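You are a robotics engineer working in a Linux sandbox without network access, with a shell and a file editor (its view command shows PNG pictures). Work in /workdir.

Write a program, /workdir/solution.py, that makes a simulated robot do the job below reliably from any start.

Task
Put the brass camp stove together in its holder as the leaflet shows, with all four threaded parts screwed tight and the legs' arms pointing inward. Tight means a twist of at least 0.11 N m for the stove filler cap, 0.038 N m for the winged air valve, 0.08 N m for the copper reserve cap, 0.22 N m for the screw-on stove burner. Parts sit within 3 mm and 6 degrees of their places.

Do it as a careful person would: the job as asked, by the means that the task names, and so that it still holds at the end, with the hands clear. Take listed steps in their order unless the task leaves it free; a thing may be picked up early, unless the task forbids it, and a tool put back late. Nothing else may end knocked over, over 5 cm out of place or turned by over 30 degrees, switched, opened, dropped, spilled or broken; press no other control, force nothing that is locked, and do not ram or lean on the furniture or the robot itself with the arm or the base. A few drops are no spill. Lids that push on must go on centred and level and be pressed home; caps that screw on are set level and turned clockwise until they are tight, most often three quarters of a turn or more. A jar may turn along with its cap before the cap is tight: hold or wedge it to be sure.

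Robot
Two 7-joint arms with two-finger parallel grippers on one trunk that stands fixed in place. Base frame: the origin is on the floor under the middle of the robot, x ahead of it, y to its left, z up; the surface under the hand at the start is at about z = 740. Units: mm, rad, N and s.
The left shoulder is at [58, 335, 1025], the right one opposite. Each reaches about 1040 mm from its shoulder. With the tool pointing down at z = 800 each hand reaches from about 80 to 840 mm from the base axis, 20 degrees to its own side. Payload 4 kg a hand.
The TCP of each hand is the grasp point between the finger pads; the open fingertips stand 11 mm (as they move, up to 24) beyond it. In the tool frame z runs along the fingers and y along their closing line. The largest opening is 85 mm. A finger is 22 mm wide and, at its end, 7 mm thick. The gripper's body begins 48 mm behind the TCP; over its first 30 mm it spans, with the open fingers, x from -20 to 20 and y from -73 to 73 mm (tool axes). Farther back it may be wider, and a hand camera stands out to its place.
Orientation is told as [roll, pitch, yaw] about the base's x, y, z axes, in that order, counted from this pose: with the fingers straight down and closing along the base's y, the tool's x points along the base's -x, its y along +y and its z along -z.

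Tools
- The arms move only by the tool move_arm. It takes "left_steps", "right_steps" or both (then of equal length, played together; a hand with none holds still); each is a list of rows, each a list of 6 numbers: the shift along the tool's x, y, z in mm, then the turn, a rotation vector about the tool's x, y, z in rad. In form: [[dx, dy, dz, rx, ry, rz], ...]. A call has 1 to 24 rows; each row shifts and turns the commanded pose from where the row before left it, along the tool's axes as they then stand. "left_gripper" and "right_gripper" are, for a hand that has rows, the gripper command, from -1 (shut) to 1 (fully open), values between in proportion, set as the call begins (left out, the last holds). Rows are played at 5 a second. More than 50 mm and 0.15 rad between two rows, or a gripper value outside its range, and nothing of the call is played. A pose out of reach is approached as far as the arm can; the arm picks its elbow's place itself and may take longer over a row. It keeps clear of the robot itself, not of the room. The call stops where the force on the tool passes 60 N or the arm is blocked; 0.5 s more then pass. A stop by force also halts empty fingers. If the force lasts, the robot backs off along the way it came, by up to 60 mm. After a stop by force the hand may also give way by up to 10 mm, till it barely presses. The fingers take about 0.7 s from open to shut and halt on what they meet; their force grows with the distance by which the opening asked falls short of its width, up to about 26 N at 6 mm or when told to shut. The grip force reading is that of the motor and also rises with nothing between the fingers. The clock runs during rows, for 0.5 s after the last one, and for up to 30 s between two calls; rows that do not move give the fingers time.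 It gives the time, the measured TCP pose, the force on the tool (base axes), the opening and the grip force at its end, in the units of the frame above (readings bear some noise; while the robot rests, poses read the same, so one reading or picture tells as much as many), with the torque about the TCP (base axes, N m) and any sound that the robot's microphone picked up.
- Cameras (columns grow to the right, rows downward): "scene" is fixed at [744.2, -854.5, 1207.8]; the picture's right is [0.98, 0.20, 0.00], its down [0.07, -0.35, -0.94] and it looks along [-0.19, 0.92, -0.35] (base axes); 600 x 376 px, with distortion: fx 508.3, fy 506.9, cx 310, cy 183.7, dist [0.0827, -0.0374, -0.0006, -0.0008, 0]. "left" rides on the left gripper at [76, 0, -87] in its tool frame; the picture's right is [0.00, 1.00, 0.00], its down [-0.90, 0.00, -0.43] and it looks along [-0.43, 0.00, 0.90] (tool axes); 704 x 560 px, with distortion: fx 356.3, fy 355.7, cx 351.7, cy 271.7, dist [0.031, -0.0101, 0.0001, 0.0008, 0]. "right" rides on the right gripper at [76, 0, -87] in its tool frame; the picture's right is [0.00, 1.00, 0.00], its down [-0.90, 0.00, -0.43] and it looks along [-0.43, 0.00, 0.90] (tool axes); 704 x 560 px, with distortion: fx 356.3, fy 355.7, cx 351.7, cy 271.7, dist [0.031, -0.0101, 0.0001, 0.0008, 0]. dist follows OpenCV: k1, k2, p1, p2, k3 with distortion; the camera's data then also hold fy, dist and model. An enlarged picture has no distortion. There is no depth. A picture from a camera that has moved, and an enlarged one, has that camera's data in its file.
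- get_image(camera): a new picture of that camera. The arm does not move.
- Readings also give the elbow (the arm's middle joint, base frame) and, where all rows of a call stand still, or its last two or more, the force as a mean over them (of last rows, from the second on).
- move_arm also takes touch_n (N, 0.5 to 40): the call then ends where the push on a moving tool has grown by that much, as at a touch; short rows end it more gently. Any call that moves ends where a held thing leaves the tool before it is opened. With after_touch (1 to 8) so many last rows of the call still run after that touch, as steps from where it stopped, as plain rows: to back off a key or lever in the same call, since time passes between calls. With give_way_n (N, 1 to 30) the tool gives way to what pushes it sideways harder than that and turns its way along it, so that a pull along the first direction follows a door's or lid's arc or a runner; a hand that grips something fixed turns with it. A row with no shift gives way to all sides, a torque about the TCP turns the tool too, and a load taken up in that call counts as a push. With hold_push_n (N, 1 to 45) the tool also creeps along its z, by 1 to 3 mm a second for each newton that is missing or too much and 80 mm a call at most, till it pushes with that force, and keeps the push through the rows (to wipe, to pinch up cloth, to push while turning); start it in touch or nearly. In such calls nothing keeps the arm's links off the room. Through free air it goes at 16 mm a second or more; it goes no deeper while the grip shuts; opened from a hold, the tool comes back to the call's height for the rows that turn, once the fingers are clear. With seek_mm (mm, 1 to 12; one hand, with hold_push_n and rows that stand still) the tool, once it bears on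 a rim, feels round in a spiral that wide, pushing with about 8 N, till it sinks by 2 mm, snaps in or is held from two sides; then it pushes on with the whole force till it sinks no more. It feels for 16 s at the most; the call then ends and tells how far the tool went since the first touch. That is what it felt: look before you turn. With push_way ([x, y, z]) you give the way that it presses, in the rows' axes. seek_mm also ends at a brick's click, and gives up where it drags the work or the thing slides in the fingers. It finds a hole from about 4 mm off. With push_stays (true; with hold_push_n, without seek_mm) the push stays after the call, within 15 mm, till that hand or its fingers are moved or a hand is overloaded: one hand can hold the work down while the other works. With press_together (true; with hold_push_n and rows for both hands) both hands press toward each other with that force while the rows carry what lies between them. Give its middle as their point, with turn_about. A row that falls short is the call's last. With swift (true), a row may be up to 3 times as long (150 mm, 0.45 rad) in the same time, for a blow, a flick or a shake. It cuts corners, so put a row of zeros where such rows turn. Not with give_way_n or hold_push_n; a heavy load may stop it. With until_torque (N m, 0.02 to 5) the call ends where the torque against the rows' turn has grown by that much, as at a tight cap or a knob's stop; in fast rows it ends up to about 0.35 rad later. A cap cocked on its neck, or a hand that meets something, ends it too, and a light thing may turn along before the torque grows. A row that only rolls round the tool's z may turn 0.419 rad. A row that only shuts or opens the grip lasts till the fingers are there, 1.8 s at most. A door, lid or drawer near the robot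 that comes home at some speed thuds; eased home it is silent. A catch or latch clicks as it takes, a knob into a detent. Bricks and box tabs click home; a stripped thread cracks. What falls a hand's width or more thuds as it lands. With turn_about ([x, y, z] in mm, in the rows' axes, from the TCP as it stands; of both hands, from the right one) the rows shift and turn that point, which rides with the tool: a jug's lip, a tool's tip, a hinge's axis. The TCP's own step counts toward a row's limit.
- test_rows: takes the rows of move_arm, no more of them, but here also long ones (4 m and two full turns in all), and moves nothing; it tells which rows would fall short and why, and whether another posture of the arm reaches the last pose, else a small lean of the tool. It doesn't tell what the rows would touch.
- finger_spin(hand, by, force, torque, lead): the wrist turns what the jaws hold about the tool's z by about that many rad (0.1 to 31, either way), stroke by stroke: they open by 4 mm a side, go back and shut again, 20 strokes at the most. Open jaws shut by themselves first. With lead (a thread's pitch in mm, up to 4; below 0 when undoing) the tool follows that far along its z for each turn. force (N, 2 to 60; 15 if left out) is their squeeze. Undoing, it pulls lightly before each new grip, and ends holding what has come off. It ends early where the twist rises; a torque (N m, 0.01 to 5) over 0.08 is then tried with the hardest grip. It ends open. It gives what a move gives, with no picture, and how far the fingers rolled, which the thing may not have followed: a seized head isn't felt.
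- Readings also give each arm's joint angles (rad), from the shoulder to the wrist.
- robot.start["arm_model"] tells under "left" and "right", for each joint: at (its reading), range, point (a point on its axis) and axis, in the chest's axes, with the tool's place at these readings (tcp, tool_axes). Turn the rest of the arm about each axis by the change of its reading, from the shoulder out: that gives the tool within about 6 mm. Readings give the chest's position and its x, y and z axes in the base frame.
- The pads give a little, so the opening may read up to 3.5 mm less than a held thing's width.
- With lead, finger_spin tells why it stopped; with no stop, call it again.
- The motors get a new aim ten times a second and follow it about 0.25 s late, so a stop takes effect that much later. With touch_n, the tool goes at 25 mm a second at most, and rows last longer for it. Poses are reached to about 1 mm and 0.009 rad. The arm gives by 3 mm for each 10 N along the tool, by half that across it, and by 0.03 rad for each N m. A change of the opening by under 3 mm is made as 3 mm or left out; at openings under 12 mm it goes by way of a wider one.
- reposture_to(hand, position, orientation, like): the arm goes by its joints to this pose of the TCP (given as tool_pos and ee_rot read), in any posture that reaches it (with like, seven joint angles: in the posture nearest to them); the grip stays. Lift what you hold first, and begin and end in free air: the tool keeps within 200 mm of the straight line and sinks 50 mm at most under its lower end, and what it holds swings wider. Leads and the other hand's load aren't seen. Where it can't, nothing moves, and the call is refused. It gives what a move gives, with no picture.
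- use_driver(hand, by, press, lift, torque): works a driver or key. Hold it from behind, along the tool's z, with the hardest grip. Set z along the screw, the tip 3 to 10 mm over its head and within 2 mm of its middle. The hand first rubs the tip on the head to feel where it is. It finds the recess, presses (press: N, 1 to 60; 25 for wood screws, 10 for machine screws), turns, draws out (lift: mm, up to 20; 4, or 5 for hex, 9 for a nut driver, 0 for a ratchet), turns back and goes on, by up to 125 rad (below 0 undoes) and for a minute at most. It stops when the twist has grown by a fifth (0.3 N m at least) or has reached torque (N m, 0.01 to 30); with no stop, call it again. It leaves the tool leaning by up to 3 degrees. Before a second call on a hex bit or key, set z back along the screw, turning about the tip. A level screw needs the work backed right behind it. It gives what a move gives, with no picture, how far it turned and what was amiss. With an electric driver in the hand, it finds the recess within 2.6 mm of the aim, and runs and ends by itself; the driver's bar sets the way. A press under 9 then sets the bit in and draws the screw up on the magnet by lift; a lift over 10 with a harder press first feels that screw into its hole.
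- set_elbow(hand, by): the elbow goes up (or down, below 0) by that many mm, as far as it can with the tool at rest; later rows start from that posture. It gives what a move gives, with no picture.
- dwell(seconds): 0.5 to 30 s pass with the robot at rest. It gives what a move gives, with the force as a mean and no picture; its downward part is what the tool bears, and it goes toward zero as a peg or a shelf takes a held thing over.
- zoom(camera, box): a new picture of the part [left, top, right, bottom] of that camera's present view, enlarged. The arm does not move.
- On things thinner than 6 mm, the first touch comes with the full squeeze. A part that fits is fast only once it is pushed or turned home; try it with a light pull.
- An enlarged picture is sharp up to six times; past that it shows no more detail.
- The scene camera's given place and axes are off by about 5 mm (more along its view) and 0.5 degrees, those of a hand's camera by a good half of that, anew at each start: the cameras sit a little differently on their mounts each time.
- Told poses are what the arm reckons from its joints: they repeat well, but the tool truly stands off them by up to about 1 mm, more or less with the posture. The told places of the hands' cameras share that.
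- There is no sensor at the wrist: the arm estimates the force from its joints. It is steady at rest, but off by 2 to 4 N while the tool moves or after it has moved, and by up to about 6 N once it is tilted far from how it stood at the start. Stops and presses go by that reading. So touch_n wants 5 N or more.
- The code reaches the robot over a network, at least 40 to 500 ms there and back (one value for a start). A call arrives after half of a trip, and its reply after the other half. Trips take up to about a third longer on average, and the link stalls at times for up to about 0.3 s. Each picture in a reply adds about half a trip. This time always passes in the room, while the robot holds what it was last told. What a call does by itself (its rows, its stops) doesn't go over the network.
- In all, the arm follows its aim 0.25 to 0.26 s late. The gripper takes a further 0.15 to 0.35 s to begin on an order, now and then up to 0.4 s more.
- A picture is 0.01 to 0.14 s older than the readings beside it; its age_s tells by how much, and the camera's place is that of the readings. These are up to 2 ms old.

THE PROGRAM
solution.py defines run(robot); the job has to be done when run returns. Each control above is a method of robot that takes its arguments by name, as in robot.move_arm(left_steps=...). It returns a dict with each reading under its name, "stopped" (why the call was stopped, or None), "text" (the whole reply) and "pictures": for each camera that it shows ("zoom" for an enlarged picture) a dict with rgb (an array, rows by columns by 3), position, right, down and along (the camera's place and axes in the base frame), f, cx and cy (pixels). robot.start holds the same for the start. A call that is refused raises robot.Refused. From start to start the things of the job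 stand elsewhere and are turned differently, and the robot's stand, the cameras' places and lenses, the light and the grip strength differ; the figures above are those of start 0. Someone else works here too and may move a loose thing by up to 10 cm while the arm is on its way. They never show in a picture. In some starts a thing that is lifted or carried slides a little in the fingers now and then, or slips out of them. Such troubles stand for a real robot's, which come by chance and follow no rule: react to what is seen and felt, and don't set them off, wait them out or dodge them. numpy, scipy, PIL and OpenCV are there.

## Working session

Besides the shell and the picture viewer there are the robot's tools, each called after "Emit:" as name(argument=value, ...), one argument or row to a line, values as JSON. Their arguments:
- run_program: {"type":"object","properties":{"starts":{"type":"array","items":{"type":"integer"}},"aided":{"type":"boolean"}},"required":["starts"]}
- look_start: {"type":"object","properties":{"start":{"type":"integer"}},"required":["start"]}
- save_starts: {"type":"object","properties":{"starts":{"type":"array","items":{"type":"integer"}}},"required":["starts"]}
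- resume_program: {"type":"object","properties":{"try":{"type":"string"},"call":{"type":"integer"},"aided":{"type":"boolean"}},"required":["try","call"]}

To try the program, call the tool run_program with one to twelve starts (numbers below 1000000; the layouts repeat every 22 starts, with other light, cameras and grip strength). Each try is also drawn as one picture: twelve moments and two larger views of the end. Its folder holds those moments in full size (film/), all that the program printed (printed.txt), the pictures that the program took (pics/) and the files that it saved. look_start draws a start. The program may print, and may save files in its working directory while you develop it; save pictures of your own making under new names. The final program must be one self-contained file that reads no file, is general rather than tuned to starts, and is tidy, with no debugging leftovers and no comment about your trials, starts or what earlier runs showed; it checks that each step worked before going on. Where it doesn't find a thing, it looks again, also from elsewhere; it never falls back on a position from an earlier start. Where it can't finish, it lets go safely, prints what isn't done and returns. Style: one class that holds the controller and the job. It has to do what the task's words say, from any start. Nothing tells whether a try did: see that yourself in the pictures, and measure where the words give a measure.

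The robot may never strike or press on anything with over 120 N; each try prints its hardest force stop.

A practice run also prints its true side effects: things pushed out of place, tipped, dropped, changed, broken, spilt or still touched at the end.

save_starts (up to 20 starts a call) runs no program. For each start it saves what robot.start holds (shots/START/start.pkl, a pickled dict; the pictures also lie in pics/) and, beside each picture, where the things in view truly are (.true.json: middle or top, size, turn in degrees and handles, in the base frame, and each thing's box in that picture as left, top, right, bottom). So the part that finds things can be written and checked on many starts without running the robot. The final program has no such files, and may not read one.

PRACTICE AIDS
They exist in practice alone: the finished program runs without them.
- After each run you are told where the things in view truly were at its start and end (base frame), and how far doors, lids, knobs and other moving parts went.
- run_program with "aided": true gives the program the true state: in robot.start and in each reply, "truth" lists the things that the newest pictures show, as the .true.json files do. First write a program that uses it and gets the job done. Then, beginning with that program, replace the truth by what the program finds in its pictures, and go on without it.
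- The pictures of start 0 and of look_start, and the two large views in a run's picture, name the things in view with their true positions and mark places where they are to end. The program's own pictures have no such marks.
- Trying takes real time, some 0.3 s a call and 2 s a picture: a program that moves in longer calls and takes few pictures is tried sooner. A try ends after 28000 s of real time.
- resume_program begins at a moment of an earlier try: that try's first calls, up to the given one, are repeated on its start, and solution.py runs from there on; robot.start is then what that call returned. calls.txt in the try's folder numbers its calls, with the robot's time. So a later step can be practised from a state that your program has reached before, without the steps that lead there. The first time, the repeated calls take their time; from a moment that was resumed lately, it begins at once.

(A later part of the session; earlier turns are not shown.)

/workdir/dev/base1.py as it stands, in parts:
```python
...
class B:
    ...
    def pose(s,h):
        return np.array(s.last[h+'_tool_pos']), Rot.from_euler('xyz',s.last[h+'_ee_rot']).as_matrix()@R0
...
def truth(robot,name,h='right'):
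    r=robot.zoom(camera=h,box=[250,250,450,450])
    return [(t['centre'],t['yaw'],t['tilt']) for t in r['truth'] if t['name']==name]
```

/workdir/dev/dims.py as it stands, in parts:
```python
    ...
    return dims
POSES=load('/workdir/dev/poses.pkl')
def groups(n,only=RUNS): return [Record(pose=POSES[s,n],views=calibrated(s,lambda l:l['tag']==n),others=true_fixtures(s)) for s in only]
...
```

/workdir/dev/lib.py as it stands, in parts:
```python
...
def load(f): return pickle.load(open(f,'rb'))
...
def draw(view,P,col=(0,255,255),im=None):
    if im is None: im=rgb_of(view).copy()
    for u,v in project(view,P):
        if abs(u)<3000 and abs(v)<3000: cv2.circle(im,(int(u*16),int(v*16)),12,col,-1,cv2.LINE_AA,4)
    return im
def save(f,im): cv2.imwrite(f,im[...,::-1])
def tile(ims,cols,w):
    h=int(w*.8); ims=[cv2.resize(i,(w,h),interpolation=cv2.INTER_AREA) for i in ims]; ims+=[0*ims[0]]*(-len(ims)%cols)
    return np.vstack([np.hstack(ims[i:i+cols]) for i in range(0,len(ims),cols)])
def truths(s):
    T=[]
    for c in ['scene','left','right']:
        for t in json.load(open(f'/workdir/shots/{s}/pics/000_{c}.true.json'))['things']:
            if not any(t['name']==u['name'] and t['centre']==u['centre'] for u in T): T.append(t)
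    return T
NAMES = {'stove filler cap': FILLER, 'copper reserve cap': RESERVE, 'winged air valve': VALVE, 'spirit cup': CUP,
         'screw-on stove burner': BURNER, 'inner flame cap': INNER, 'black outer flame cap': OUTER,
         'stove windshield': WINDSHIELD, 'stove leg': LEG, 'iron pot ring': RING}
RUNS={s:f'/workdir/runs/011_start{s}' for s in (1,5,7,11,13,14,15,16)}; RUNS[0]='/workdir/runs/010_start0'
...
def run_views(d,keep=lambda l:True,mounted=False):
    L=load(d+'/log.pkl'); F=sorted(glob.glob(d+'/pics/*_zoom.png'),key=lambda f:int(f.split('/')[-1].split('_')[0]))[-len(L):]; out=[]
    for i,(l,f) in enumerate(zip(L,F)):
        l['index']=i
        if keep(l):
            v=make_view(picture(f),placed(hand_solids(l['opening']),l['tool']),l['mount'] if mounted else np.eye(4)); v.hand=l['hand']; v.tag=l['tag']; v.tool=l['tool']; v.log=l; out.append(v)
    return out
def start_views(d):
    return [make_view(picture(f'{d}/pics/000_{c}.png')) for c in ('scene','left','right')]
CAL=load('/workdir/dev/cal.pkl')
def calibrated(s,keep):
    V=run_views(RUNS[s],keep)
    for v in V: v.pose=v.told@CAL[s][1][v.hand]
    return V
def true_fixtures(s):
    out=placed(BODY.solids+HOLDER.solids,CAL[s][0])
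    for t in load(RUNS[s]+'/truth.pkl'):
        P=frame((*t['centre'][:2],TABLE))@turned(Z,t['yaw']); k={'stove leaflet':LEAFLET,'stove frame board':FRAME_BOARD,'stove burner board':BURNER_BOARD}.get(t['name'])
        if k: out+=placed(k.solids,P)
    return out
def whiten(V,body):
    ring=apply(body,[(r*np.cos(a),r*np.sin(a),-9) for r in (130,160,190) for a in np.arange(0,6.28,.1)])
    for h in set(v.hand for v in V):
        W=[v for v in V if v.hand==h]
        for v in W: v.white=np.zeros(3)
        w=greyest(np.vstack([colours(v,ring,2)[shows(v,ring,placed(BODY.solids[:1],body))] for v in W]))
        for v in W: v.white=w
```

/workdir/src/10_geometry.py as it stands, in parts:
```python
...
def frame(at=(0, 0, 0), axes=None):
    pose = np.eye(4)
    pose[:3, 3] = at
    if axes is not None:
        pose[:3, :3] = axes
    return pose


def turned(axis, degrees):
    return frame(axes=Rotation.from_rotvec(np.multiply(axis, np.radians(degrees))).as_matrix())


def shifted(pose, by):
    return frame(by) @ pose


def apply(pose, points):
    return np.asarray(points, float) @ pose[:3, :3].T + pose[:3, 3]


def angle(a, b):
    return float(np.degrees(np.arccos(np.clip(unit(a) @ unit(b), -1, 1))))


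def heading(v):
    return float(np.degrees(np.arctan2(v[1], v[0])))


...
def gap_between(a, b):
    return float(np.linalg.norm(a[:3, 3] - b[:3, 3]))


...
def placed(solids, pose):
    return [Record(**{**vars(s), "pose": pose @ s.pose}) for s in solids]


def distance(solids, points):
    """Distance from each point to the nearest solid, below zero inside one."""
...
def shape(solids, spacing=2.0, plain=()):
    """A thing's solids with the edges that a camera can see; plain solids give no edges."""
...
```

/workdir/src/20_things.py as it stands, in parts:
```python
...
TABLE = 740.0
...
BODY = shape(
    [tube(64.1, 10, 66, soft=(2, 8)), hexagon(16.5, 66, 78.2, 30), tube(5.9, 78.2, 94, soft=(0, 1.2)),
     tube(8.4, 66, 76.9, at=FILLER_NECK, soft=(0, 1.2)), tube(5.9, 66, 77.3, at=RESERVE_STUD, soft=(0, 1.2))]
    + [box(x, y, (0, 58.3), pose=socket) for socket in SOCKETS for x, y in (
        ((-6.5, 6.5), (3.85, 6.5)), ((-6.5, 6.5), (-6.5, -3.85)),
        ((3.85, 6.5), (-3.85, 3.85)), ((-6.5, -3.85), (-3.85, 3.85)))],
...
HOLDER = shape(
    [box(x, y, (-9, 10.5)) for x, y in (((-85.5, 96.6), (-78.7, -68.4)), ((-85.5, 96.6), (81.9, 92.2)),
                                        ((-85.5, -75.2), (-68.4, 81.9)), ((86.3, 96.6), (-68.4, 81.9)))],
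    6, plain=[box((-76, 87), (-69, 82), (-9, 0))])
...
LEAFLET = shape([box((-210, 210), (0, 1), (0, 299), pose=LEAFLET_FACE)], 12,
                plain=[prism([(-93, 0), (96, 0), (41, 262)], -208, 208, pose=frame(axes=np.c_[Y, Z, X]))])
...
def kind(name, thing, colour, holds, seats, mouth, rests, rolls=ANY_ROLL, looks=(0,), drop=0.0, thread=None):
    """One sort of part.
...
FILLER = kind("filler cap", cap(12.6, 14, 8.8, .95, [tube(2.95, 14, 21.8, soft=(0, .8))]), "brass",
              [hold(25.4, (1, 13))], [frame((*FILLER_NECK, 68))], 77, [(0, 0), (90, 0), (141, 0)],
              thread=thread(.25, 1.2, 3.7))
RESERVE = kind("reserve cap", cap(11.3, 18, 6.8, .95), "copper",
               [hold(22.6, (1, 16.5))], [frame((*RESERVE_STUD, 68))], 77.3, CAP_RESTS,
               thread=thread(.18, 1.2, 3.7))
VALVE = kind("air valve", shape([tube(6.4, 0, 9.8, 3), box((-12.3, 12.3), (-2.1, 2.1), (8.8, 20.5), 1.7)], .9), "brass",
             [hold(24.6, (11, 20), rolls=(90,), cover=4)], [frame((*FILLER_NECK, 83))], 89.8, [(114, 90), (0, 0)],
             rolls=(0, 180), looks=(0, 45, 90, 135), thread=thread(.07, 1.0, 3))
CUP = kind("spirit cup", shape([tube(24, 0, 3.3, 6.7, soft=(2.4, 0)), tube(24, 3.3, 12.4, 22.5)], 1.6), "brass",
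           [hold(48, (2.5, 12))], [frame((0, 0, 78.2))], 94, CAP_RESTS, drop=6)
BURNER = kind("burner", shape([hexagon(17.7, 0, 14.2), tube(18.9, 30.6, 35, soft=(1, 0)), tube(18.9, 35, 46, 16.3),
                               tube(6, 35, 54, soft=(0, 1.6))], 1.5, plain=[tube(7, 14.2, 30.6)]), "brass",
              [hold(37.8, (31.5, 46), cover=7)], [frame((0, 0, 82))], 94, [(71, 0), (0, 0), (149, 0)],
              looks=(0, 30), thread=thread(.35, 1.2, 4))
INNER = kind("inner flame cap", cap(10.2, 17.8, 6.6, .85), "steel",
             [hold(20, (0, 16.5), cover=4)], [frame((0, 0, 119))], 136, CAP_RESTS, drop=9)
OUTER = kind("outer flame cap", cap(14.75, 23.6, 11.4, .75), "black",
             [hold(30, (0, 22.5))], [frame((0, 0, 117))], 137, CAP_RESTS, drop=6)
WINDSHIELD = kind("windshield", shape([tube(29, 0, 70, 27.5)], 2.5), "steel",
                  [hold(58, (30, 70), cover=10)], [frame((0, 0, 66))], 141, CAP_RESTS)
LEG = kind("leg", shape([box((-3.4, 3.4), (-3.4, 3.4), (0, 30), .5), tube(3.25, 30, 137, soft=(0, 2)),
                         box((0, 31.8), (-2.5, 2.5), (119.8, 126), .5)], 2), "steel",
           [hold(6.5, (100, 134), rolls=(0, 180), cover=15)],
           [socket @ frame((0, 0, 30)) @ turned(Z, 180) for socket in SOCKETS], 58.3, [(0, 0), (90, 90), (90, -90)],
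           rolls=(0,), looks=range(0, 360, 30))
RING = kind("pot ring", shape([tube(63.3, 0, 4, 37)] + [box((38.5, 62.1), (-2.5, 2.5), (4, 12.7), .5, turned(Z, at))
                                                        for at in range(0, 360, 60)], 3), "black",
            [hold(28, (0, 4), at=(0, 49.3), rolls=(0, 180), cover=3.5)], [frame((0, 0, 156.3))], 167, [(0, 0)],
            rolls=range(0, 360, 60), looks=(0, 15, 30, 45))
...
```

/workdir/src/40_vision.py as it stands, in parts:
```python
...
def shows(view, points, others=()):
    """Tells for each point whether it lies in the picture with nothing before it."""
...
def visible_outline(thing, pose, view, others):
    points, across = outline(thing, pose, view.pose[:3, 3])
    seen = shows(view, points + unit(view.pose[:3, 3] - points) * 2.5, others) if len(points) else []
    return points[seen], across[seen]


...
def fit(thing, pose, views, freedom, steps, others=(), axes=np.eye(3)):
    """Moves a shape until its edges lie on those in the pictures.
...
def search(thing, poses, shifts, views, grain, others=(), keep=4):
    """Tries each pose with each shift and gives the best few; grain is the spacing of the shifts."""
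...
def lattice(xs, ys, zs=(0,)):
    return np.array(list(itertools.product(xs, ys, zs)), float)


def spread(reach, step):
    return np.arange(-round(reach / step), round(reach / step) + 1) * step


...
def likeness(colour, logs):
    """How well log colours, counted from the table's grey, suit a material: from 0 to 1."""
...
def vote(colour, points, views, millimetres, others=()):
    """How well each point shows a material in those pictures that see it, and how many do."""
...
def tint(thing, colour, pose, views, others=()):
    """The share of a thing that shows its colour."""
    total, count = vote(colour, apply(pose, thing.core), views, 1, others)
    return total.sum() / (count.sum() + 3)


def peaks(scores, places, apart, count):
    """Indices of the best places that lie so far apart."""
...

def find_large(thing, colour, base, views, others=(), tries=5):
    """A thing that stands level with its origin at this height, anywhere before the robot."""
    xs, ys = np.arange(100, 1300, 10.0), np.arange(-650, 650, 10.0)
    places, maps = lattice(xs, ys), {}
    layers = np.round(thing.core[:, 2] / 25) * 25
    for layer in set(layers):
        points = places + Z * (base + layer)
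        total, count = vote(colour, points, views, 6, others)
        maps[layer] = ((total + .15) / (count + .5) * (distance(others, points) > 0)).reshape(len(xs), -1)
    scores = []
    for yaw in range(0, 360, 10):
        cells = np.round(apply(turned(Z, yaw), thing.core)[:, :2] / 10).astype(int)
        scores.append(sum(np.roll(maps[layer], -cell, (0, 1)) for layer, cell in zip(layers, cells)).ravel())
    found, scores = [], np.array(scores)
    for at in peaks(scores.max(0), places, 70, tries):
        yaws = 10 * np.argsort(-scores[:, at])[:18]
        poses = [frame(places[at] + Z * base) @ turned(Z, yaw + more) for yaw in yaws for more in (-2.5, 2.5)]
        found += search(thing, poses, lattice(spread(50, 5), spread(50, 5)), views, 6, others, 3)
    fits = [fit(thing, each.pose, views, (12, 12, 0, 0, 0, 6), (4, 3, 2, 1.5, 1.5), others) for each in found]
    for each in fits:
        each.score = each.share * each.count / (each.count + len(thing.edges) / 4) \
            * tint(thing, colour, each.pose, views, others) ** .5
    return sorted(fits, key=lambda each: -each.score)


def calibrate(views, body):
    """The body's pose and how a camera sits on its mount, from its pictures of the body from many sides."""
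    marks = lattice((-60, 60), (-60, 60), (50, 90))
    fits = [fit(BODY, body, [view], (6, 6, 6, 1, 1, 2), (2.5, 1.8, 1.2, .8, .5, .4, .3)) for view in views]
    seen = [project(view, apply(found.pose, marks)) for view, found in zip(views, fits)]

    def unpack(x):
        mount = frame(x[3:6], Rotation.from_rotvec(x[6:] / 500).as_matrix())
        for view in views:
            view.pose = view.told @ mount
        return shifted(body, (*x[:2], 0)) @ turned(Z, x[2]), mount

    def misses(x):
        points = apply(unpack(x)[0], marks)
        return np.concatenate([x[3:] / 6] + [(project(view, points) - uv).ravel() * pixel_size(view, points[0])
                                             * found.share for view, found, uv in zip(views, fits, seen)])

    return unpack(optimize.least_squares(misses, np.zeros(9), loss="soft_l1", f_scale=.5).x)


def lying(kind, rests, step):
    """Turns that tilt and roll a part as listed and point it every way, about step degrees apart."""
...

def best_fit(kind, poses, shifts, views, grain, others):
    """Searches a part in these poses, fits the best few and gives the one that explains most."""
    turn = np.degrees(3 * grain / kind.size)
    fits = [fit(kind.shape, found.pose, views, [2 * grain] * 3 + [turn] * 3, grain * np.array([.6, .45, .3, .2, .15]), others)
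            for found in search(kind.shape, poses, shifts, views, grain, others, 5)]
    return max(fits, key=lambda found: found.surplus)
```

```bash
cd /workdir; cat > /tmp/t11.py <<'E'
exec(open('/workdir/dev/lib.py').read())
I=[]
for s in (15,16,0,7):
    d=RUNS[s]; T={t['name']:t for t in load(d+'/truth.pkl')}; S=start_views(d)
    for v,h in zip(S,('scene','left','right')): v.hand=h
    V=run_views(d,lambda l:l['tag']=='over'); whiten(V+S,CAL[s][0]); n='stove leaflet'
    t=T.get(n)
    if t is None: continue
    P=frame((*t['centre'][:2],TABLE))@turned(Z,t['yaw'])
    f=fit(LEAFLET,P,V+S,(12,12,0,0,0,6),(4,3,2,1.5,1.5)); print(s,f.share,f.count,tint(LEAFLET,'paper',f.pose,V+S),[v.white.round(2) for v in S])
    for v in S[:2]+V[5:6]:
        im=draw(v,visible_outline(LEAFLET,P,v,[])[0]); L=likeness('paper',v.levels[0].reshape(-1,3)-v.white).reshape(im.shape[:2]); im[...,0]=np.where(L>.5,255,im[...,0]*.6); I.append(im)
save('/tmp/a.png',tile(I,3,460))
E
python3 /tmp/t11.py
```

```text
15 0.48679540434591717 389 0.4609681309845472 [array([5.02, 4.97, 4.87]), array([5.06, 5.04, 4.99]), array([4.98, 4.99, 4.97])]
16 0.6861768704155967 425 0.5442726911883147 [array([4.97, 4.94, 4.87]), array([4.97, 4.95, 4.92]), array([4.94, 4.91, 4.84])]
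0 0.5621810874278176 395 0.4879139472395393 [array([5.  , 4.97, 4.9 ]), array([5.06, 5.02, 4.92]), array([5.02, 4.98, 4.91])]
7 0.5135854029942151 379 0.5008384301578399 [array([5.32, 5.26, 5.17]), array([5.16, 5.12, 5.01]), array([5.18, 5.11, 5.01])]
```

View /tmp/a.png

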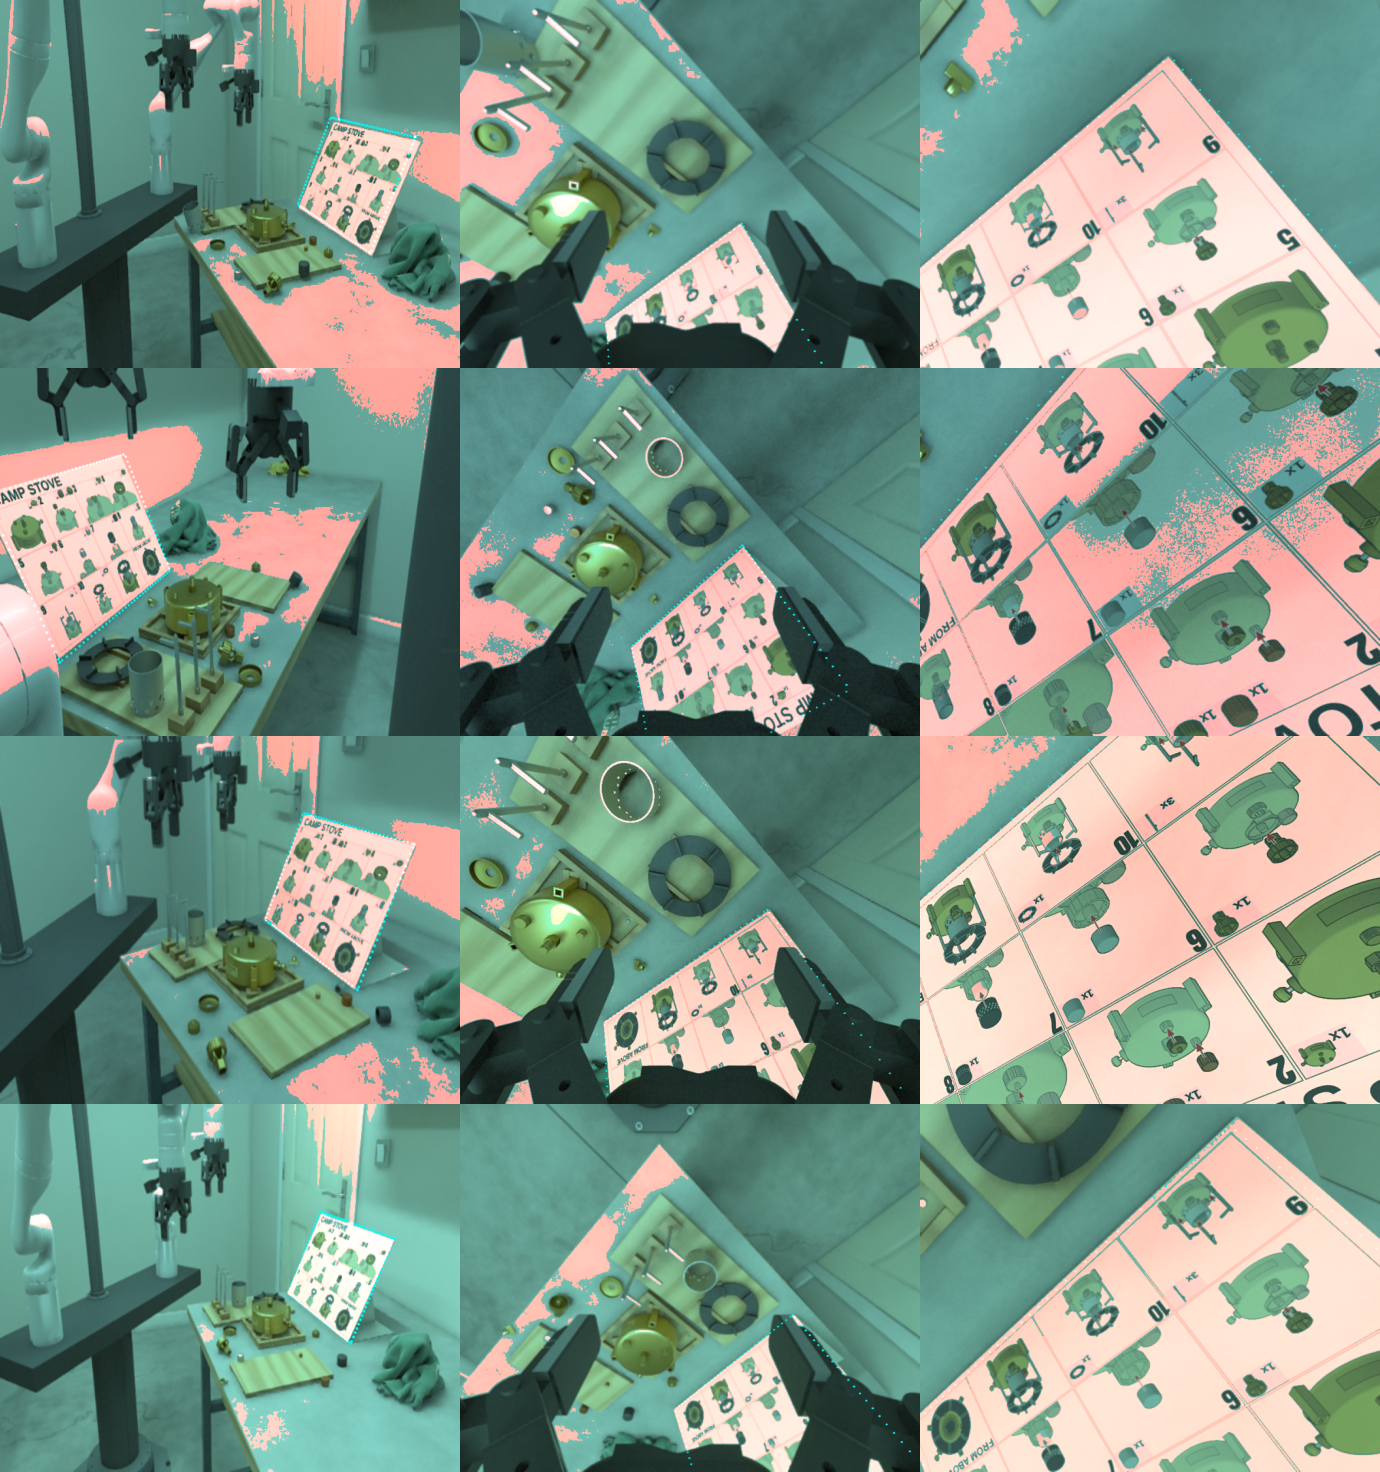

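```bash
cd /workdir; python3 - <<'E'
s=open('src/40_vision.py').read()
a=s.index('def find_large'); b=s.index('def calibrate')
s=s[:a]+'''def find_large(thing, colour, base, views, others=(), tries=5):
    """A thing that stands level with its origin at this height, anywhere before the robot."""
    xs, ys = np.arange(100, 1200, 10.0), np.arange(-650, 650, 10.0)
    places, maps = lattice(xs, ys), {}
    layers = np.round(thing.core[:, 2] / 25) * 25
    for layer in set(layers):
        points = places + Z * (base + layer)
        total, count = vote(colour, points, views, 6, others)
        maps[layer] = (total / (count + 1) * (distance(others, points) > 0)).reshape(len(xs), -1)
    scores = []
    for yaw in range(0, 360, 10):
        cells = np.round(apply(turned(Z, yaw), thing.core)[:, :2] / 10).astype(int)
        scores.append(sum(np.roll(maps[layer], -cell, (0, 1)) for layer, cell in zip(layers, cells)).ravel())
    found, scores = [], np.array(scores)
    for at in peaks(scores.max(0), places, 80, tries):
        poses = [frame(places[at] + Z * base) @ turned(Z, yaw) for yaw in range(0, 360, 6)]
        found += search(thing, poses, lattice(spread(66, 6), spread(66, 6)), views, 7, others, 3)
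    fits = [fit(thing, each.pose, views, (12, 12, 0, 0, 0, 6), (4, 3, 2, 1.5, 1.5), others) for each in found]
    for each in fits:
        each.score = each.share * each.count / (each.count + len(thing.edges) / 4) \\
            * tint(thing, colour, each.pose, views, others) ** .5
    return sorted(fits, key=lambda each: -each.score)


'''+s[b:]
open('src/40_vision.py','w').write(s)
E
cat > /tmp/t10.py <<'E'
exec(open('/workdir/dev/lib.py').read())
def err(f,P): return f"{(f.pose-P)[:2,3].round()} {(heading(f.pose[:3,0])-heading(P[:3,0])+180)%360-180:.0f} {f.score:.2f}"
for s,d in RUNS.items():
    T={t['name']:t for t in load(d+'/truth.pkl')}; S=start_views(d)
    for v,h in zip(S,('scene','left','right')): v.hand=h
    V=run_views(d,lambda l:l['tag']=='over'); whiten(V+S,CAL[s][0])
    O=placed(BODY.solids[:1]+HOLDER.solids,CAL[s][0]); print(s,end=' ')
    for n,k,c,W in (('stove leaflet',LEAFLET,'paper',V+S),('stove leaflet',LEAFLET,'paper',S)):
        t0=time.time(); F=find_large(k,c,TABLE,W,O,6); t=T.get(n) or [t for t in truths(s) if t['name']==n][0]; P=frame(t['centre'])@turned(Z,t['yaw'])
        nx=[f for f in F if gap_between(f.pose,F[0].pose)>20 or angle(f.pose[:3,0],F[0].pose[:3,0])>10][0]
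        print('|',n[6],err(F[0],P),'/',err(nx,P),f"{time.time()-t0:.0f}s",end=' ')
    print()
E
python3 /tmp/t10.py
```

```text
1 | l [1. 2.] -0 0.39 / [54. 98.] 179 0.29 9s | l [4. 4.] -1 0.28 / [54. 98.] 179 0.28 4s 
5 | l [-0. -1.] -1 0.33 / [  5. 108.] -1 0.26 11s | l [15. -0.] -2 0.25 / [-9. 50.] -55 0.24 4s 
7 | l [-4. -1.] -1 0.32 / [ 24. -26.] -0 0.25 8s | l [-2. -1.] -1 0.24 / [ 18. -11.] -7 0.23 4s 
11 | l [-1.  4.] 0 0.34 / [-35.  40.] 0 0.26 9s | l [2. 5.] -0 0.27 / [ 16. 107.] -105 0.25 4s 
13 | l [1. 0.] -1 0.44 / [-56.  69.] -1 0.28 9s | l [0. 0.] -1 0.36 / [-69.  85.] -1 0.27 4s 
14 | l [ 3. -2.] -1 0.35 / [-30.  34.] -1 0.27 8s | l [ 2. -2.] -1 0.24 / [ 8. -3.] 128 0.20 3s 
15 | l [-1. -1.] -0 0.29 / [-40.  39.] -0 0.25 8s | l [-122.  205.] -39 0.23 / [-29. 214.] -69 0.22 4s 
16 | l [2. 3.] -0 0.44 / [ 40. -31.] -0 0.36 9s | l [2. 4.] -0 0.37 / [51. 74.] 178 0.31 4s 
0 | l [-1.  2.] -1 0.35 / [77. 14.] -180 0.26 9s | l [50. 46.] -179 0.23 / [  8. -14.] -5 0.22 4s 
```

```bash
cd /workdir; python3 - <<'E'
s=open('src/40_vision.py').read()
s=s[:s.index('def best_fit')]+'''def best_fits(kind, found, views, grain, others):
    """Fits a part from each of these finds; the fits that explain most come first."""
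    freedom = [2 * grain] * 3 + [np.degrees(3 * grain / kind.size)] * 3
    fits = [fit(kind.shape, each.pose, views, freedom, grain * np.array([.6, .45, .3, .2, .15]), others)
            for each in found]
    for each in fits:
        each.tint = tint(kind.shape, kind.colour, each.pose, views, others)
        each.score = each.share * each.count / (each.count + len(kind.shape.edges) / 8) * min(1, .2 + 1.3 * each.tint)
    return sorted(fits, key=lambda each: -each.score)


def ground(solids, places):
    """The places, set down on the highest wide top under each."""
    places = np.c_[places[:, :2], np.full(len(places), TABLE)]
    for s in solids:
        if s.radius > 60 and s.pose[2, 2] > .99:
            top = s.pose[2, 3] + s.z[1]
            places[(distance([s], places * [1, 1, 0] + Z * (top - .5)) < 0) & (places[:, 2] < top), 2] = top
    return places


def hunt(kind, rests, views, middle, reach, others):
    """The likeliest poses of a part that rests in one of these ways within reach of a place."""
    grain, found = 3, []
    turns = lying(kind, rests, np.clip(400 / kind.size, 6, 24))
    turns = [shifted(turn, -Z * apply(turn, kind.shape.points)[:, 2].min()) for turn in turns]
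    marks = apply(turns[0], kind.shape.core[:8])
    for block in ground(others, middle + lattice(spread(reach, 63), spread(reach, 63))):
        places = ground(others, block + lattice(spread(30, grain), spread(30, grain)))
        points = (places[:, None] + marks).reshape(-1, 3)
        seeing = [view for view in views if shows(view, points[::61]).mean() > .3]
        total, count = (v.reshape(len(places), -1).sum(1) for v in vote(kind.colour, points, seeing, 2))
        free = distance(others, places + Z * apply(turns[0], kind.shape.middle)[2]) > 2
        places = places[free & (total > .25 * count + 1)]
        if len(places):
            shifts = np.vstack([places, places + Z * 9]) - block
            found += search(kind.shape, [shifted(turn, block) for turn in turns], shifts, seeing, grain, others, 3)
    return best_fits(kind, sorted(found, key=lambda each: -each.share)[:14], views, grain, others)
'''
open('src/40_vision.py','w').write(s)
E
cat > /tmp/t12.py <<'E'
exec(open('/workdir/dev/lib.py').read())
POSES=load('dev/poses.pkl')
for s in map(int,sys.argv[1:]):
    V=calibrated(s,lambda l:l['tag'] in ('over',)); whiten(V,CAL[s][0]); O=true_fixtures(s); T=load(RUNS[s]+'/truth.pkl'); print(s,end=': ')
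    for k in (RING,WINDSHIELD,LEG,BURNER,CUP,OUTER,FILLER,RESERVE,VALVE,INNER):
        n=[a for a in NAMES if NAMES[a] is k][0]; C=np.array([t['centre'] for t in T if t['name']==n]); t0=time.time()
        F=hunt(k,k.rests[:1],V,CAL[s][0][:3,3],440,O)
        ok=[np.linalg.norm(C-apply(f.pose,k.shape.middle),axis=1).min()<(20 if k is LEG else 8) for f in F]
        good=[f for f,o in zip(F,ok) if o]; bad=[f for f,o in zip(F,ok) if not o]
        g=f"{good[0].score:.2f}" if good else '--'; b=f"{bad[0].score:.2f}" if bad else '--'
        if k is LEG: g=[round(max([f.score for f in good if np.linalg.norm(c-apply(f.pose,k.shape.middle))<20]+[0]),2) for c in C]
        print(k.name[:4],f"{g}/{b}".replace('0.','.'),f'{time.time()-t0:.0f}s','' if ok[0] else 'BAD',end=' ',flush=True)
        O=O+placed(k.shape.solids,POSES[s,n])
    print()
E
python3 /tmp/t12.py 0 1 5 7 > /tmp/o1 & python3 /tmp/t12.py 11 13 14 15 16 > /tmp/o2; wait; cat /tmp/o1 /tmp/o2
```

```text
0: pot  .67/.24 6s  wind .74/.40 5s  leg [.83, 0, .79]/.65 26s  burn .70/.25 9s  spir .69/.17 4s  oute .53/.48 5s  fill .85/.32 4s  rese .77/.31 3s  air  .62/.31 7s  inne .35/.46 8s BAD 
1: pot  .53/.20 6s  wind .67/.29 6s  leg [0, 0, .71]/.38 24s  burn .56/.23 7s  spir .44/.22 3s  oute --/.43 4s BAD fill .51/.36 3s  rese .40/.00 2s  air  .45/.50 5s BAD inne .36/.35 7s  
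5: pot  .52/.13 5s  wind .74/.31 5s  leg [0, 0, 0]/.39 21s BAD burn .60/.37 8s  spir .53/.15 4s  oute .77/.46 3s  fill .69/.30 3s  rese .58/-- 2s  air  .54/.40 5s  inne --/.57 5s BAD 
7: pot  .52/.08 6s  wind .52/.32 6s  leg [.43, 0, .65]/.44 26s  burn .50/.20 7s  spir .44/.19 4s  oute .44/.32 4s  fill .38/.32 4s  rese .50/-- 3s  air  .51/.24 5s  inne .46/.46 6s BAD 
11: pot  .48/.13 6s  wind .46/.36 5s  leg [0, 0, 0]/.41 26s BAD burn .52/.34 9s  spir .40/.10 4s  oute .73/.44 5s  fill .69/.37 4s  rese .39/-- 3s  air  --/.48 7s BAD inne --/.63 7s BAD 
13: pot  .64/.19 7s  wind .48/.25 6s  leg [.72, .81, 0]/.45 24s  burn .54/.24 7s  spir .64/.19 3s  oute .48/.29 4s  fill .48/.36 3s  rese .49/.08 2s  air  .52/.26 5s  inne .69/.32 7s  
14: pot  .49/.22 6s  wind .54/.29 6s  leg [0, 0, 0]/.35 26s BAD burn .63/.25 8s  spir .67/.13 4s  oute .66/.39 4s  fill .68/.28 4s  rese .50/-- 3s  air  .57/.21 6s  inne .28/.25 7s  
15: pot  .47/.20 7s  wind .37/.31 6s  leg [0, .71, .52]/.43 26s  burn .60/.23 8s  spir .48/.15 4s  oute .61/.50 4s  fill .43/.32 3s  rese .46/.12 2s  air  .38/.35 5s  inne .37/.36 7s  
16: pot  .61/.19 6s  wind .64/.31 5s  leg [0, 0, .84]/.47 23s  burn .63/.29 6s  spir .59/.20 4s  oute .72/.37 4s  fill .71/.26 3s  rese .65/.08 2s  air  .59/.33 4s  inne .61/.46 6s  
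```

```bash
cd /workdir && ls -la . src dev && cat build.sh && cat src/00_head.py src/10_geometry.py
```

```text
.:
total 88
drwxr-xr-x  9 agent agent  4096 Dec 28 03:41 .
drwxr-xr-x 22 root  root   4096 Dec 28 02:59 ..
drwxr-xr-x  2 agent agent  4096 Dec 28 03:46 __pycache__
-rwxr-xr-x  1 agent agent   121 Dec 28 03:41 build.sh
drwxr-xr-x  2 agent agent  4096 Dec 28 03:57 dev
drwxr-xr-x  2 agent agent  4096 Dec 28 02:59 pics
drwxr-xr-x 19 agent agent  4096 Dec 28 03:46 runs
drwxr-xr-x 28 agent agent  4096 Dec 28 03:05 shots
-rw-r--r--  1 agent agent 43779 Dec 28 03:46 solution.py
drwxr-xr-x  2 agent agent  4096 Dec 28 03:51 src
drwxr-xr-x  3 agent agent  4096 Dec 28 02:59 start0

dev:
total 80
drwxr-xr-x 2 agent agent  4096 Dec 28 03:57 .
drwxr-xr-x 9 agent agent  4096 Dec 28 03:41 ..
-rw-r--r-- 1 agent agent  2233 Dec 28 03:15 ba.py
-rw-r--r-- 1 agent agent  1937 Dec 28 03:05 base0.py
-rw-r--r-- 1 agent agent  4270 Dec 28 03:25 base1.py
-rw-r--r-- 1 agent agent  4561 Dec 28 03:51 cal.pkl
-rw-r--r-- 1 agent agent  2683 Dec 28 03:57 dims.py
-rw-r--r-- 1 agent agent  2857 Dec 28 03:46 gather.py
-rw-r--r-- 1 agent agent  3124 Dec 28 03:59 lib.py
-rw-r--r-- 1 agent agent  1187 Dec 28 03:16 ortho.py
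-rw-r--r-- 1 agent agent 15568 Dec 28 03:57 poses.pkl
-rw-r--r-- 1 agent agent   365 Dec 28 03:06 tile.py
-rw-r--r-- 1 agent agent  4692 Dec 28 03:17 vis0.py
-rw-r--r-- 1 agent agent  1289 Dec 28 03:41 wrap.py

src:
total 68
drwxr-xr-x 2 agent agent  4096 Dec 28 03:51 .
drwxr-xr-x 9 agent agent  4096 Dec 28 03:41 ..
-rw-r--r-- 1 agent agent   265 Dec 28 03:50 00_head.py
-rw-r--r-- 1 agent agent  8307 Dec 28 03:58 10_geometry.py
-rw-r--r-- 1 agent agent  5970 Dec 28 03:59 20_things.py
-rw-r--r-- 1 agent agent  9462 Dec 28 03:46 30_arm.py
-rw-r--r-- 1 agent agent 15825 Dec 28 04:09 40_vision.py
-rw-r--r-- 1 agent agent  6226 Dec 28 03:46 50_job.py
#!/bin/sh
# build.sh [dev files...]
cd /workdir; cat src/[0-8]*.py "$@" > solution.py; python3 -m py_compile solution.py
"""Puts the brass camp stove together in the order of its leaflet."""

import itertools
from types import SimpleNamespace as Record

import cv2
import numpy as np
from scipy import ndimage, optimize
from scipy.spatial.transform import Rotation

X, Y, Z = np.eye(3)


# ---------------------------------------------------------------- poses (4 x 4 matrices, mm)

def unit(v):
    v = np.asarray(v, float)
    return v / np.maximum(np.linalg.norm(v, axis=-1, keepdims=True), 1e-9)


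def frame(at=(0, 0, 0), axes=None):
    pose = np.eye(4)
    pose[:3, 3] = at
    if axes is not None:
        pose[:3, :3] = axes
    return pose


def turned(axis, degrees):
    return frame(axes=Rotation.from_rotvec(np.multiply(axis, np.radians(degrees))).as_matrix())


def shifted(pose, by):
    return frame(by) @ pose


def apply(pose, points):
    return np.asarray(points, float) @ pose[:3, :3].T + pose[:3, 3]


def angle(a, b):
    return float(np.degrees(np.arccos(np.clip(unit(a) @ unit(b), -1, 1))))


def heading(v):
    return float(np.degrees(np.arctan2(v[1], v[0])))


def turn_between(a, b):
    """Rotation vector, in the axes of pose a, that turns it into pose b."""
    return Rotation.from_matrix(a[:3, :3].T @ b[:3, :3]).as_rotvec()


def gap_between(a, b):
    return float(np.linalg.norm(a[:3, 3] - b[:3, 3]))


def between(a, b, count):
    """Evenly spaced poses that lead from a to b in so many steps."""
    poses = np.tile(np.eye(4), (count + 1, 1, 1))
    poses[:, :3, 3] = np.linspace(a[:3, 3], b[:3, 3], count + 1)
    poses[:, :3, :3] = a[:3, :3] @ Rotation.from_rotvec(np.linspace(0, turn_between(a, b), count + 1)).as_matrix()
    return poses


# ---------------------------------------------------------------- shapes made of tubes and prisms

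def tube(radius, z0, z1, bore=0.0, at=(0, 0), soft=(0, 0), pose=np.eye(4)):
    """Round solid along z; soft holds the fillets of its lower and upper rim."""
    return Record(pose=pose @ frame((*at, 0)), radius=radius, bore=bore, z=(z0, z1), soft=soft, corners=None)


def prism(corners, z0, z1, soft=0.0, pose=np.eye(4)):
    """Convex polygon, its corners anticlockwise, drawn out along z."""
    corners = np.array(corners, float)
    middle = corners.mean(0)
    corners = corners - middle
    run = np.roll(corners, -1, 0) - corners
    walls = unit(np.c_[run[:, 1], -run[:, 0]])
    return Record(pose=pose @ frame((*middle, 0)), radius=np.linalg.norm(corners, axis=1).max(), bore=0.0,
                  z=(z0, z1), soft=(soft, soft), corners=corners, walls=walls, reach=(walls * corners).sum(1))


def box(x, y, z, soft=0.0, pose=np.eye(4)):
    (x0, x1), (y0, y1) = sorted(x), sorted(y)
    return prism([(x0, y0), (x1, y0), (x1, y1), (x0, y1)], *z, soft, pose)


def hexagon(flats, z0, z1, first=0.0):
    at = np.radians(first + 60 * np.arange(6))
    return prism(np.c_[np.cos(at), np.sin(at)] * flats / np.sqrt(3), z0, z1)


def placed(solids, pose):
    return [Record(**{**vars(s), "pose": pose @ s.pose}) for s in solids]


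def distance(solids, points):
    """Distance from each point to the nearest solid, below zero inside one."""
    least = np.full(points.shape[:-1], 1e3)
    for s in solids:
        p = (points - s.pose[:3, 3]) @ s.pose[:3, :3]
        if s.corners is None:
            r = np.hypot(p[..., 0], p[..., 1])
            side = np.maximum(r - s.radius, s.bore - r) if s.bore else r - s.radius
        else:
            side = (p[..., :2] @ s.walls.T - s.reach).max(-1)
        end = np.maximum(s.z[0] - p[..., 2], p[..., 2] - s.z[1])
        least = np.minimum(least, np.where((side > 0) & (end > 0), np.hypot(side, end), np.maximum(side, end)))
    return least


def ray_span(s, p, d, radius):
    """Where the rays p + t d enter and leave the endless column over a solid's outline."""
    if s.corners is None:
        a = (d[:, :2] ** 2).sum(1) + 1e-12
        b = (p[:, :2] * d[:, :2]).sum(1) / a
        root = b * b - ((p[:, :2] ** 2).sum(1) - radius ** 2) / a
        half = np.sqrt(np.maximum(root, 0))
        return np.where(root > 0, -b - half, 1e9), np.where(root > 0, -b + half, 1e9)
    rate = d[:, :2] @ s.walls.T + 1e-12
    t = (s.reach - p[:, :2] @ s.walls.T) / rate
    return np.where(rate < 0, t, -1e9).max(1), np.where(rate > 0, t, 1e9).min(1)


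def hidden(solids, points, eye):
    """Tells for each point whether a solid lies between it and the eye."""
    out = np.zeros(len(points), bool)
    length = np.linalg.norm(eye - points, axis=1)
    rays = (eye - points) / length[:, None]
    for s in solids:
        p, d = (points - s.pose[:3, 3]) @ s.pose[:3, :3], rays @ s.pose[:3, :3]
        t0, t1 = ((z - p[:, 2]) / (d[:, 2] + 1e-12) for z in s.z)
        enter, leave = ray_span(s, p, d, s.radius)
        enter = np.maximum(np.maximum(enter, np.minimum(t0, t1)), 0)
        leave = np.minimum(np.minimum(leave, np.maximum(t0, t1)), length)
        hit = leave > enter
        if s.bore:
            into, out_of = ray_span(s, p, d, s.bore)
            hit &= (enter < into) | (leave > out_of)
        out |= hit
    return out


def solid_edges(s, spacing):
    """Rows of point, normals of the two faces and fillet along the edges of one solid."""
    rows = []
    ends = list(zip(s.z, (-Z, Z), s.soft))
    if s.corners is None:
        for radius, way in ((s.radius, 1), (s.bore, -1)):
            if radius:
                at = np.linspace(0, 2 * np.pi, max(10, int(2 * np.pi * radius / spacing)), endpoint=False)
                for out in np.c_[np.cos(at), np.sin(at), 0 * at]:
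                    rows += [(*(out * radius + z * Z), *(out * way), *up, soft * (way > 0)) for z, up, soft in ends]
    else:
        def spread(a, b):
            count = max(2, int(np.linalg.norm(np.subtract(b, a)) / spacing))
            return np.linspace(a, b, 2 * count + 1)[1::2]
        for i, (corner, wall) in enumerate(zip(s.corners, s.walls)):
            rows += [(*corner, z[0], *wall, 0, *s.walls[i - 1], 0, s.soft[0]) for z in spread(s.z[:1], s.z[1:])]
            for p in spread(corner, s.corners[(i + 1) % len(s.corners)]):
                rows += [(*p, z, *wall, 0, *up, soft) for z, up, soft in ends]
    rows = np.array(rows)
    axes = s.pose[:3, :3].T
    return np.c_[apply(s.pose, rows[:, :3]), rows[:, 3:6] @ axes, rows[:, 6:9] @ axes, rows[:, 9]]


def shape(solids, spacing=2.0, plain=()):
    """A thing's solids with the edges that a camera can see; plain solids give no edges."""
    every = [*solids, *plain]
    edges = np.vstack([solid_edges(s, spacing) for s in solids])
    p, a, b = edges[:, :3], edges[:, 3:6], edges[:, 6:9]
    free = np.minimum(distance(every, p + .3 * a - .1 * b), distance(every, p + .3 * b - .1 * a)) > 0
    flanks = [(*apply(s.pose, z * Z), *s.pose[:3, 2], s.radius) for s in solids if s.corners is None
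              for z in np.arange(s.z[0] + s.soft[0] + .6, s.z[1] - s.soft[1] - .3, spacing * .7)]
    filling = np.random.default_rng(0).uniform(p.min(0), p.max(0), (9000, 3))
    return Record(solids=every, edges=edges[free], flanks=np.reshape(flanks, (-1, 7)), points=p, middle=p.mean(0),
                  core=filling[distance(every, filling) < 0][:40])


def outline(thing, pose, eye):
    """Points on the edges that show from the eye, and the direction across each edge."""
    eye = (eye - pose[:3, 3]) @ pose[:3, :3]
    p, a, b, soft = np.split(thing.edges, [3, 6, 9], axis=1)
    sight = unit(eye - p)
    front_a, front_b = (a * sight).sum(1), (b * sight).sum(1)
    across = unit(np.cross(np.cross(a, b), sight))
    across *= np.sign((across * (a + b)).sum(1, keepdims=True) + 1e-9)
    border = front_a * front_b < 0
    keep = border | ((np.minimum(front_a, front_b) > .08) & (soft[:, 0] < .6))
    clear = p + .25 * (a + b)
    p = np.where(border[:, None], p + soft * (across - a - b), p)
    found = [(p[keep], across[keep], clear[keep])]
    centre, axis, radius = np.split(thing.flanks, [3, 6], axis=1)
    away = eye - centre - ((eye - centre) * axis).sum(1, keepdims=True) * axis
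    share = radius / np.maximum(np.linalg.norm(away, axis=1, keepdims=True), 1e-6)
    keep = (share[:, 0] < .8) & (np.abs((unit(eye - centre) * axis).sum(1)) < .985)
    for side in (1, -1):
        out = unit(away) * share + side * np.cross(axis, unit(away)) * np.sqrt(np.maximum(1 - share ** 2, 0))
        found.append(((centre + radius * out)[keep], out[keep], (centre + (radius + .25) * out)[keep]))
    p, across, clear = (np.vstack(column) for column in zip(*found))
    seen = ~hidden(thing.solids, clear, eye)
    return apply(pose, p[seen]), across[seen] @ pose[:3, :3].T
```

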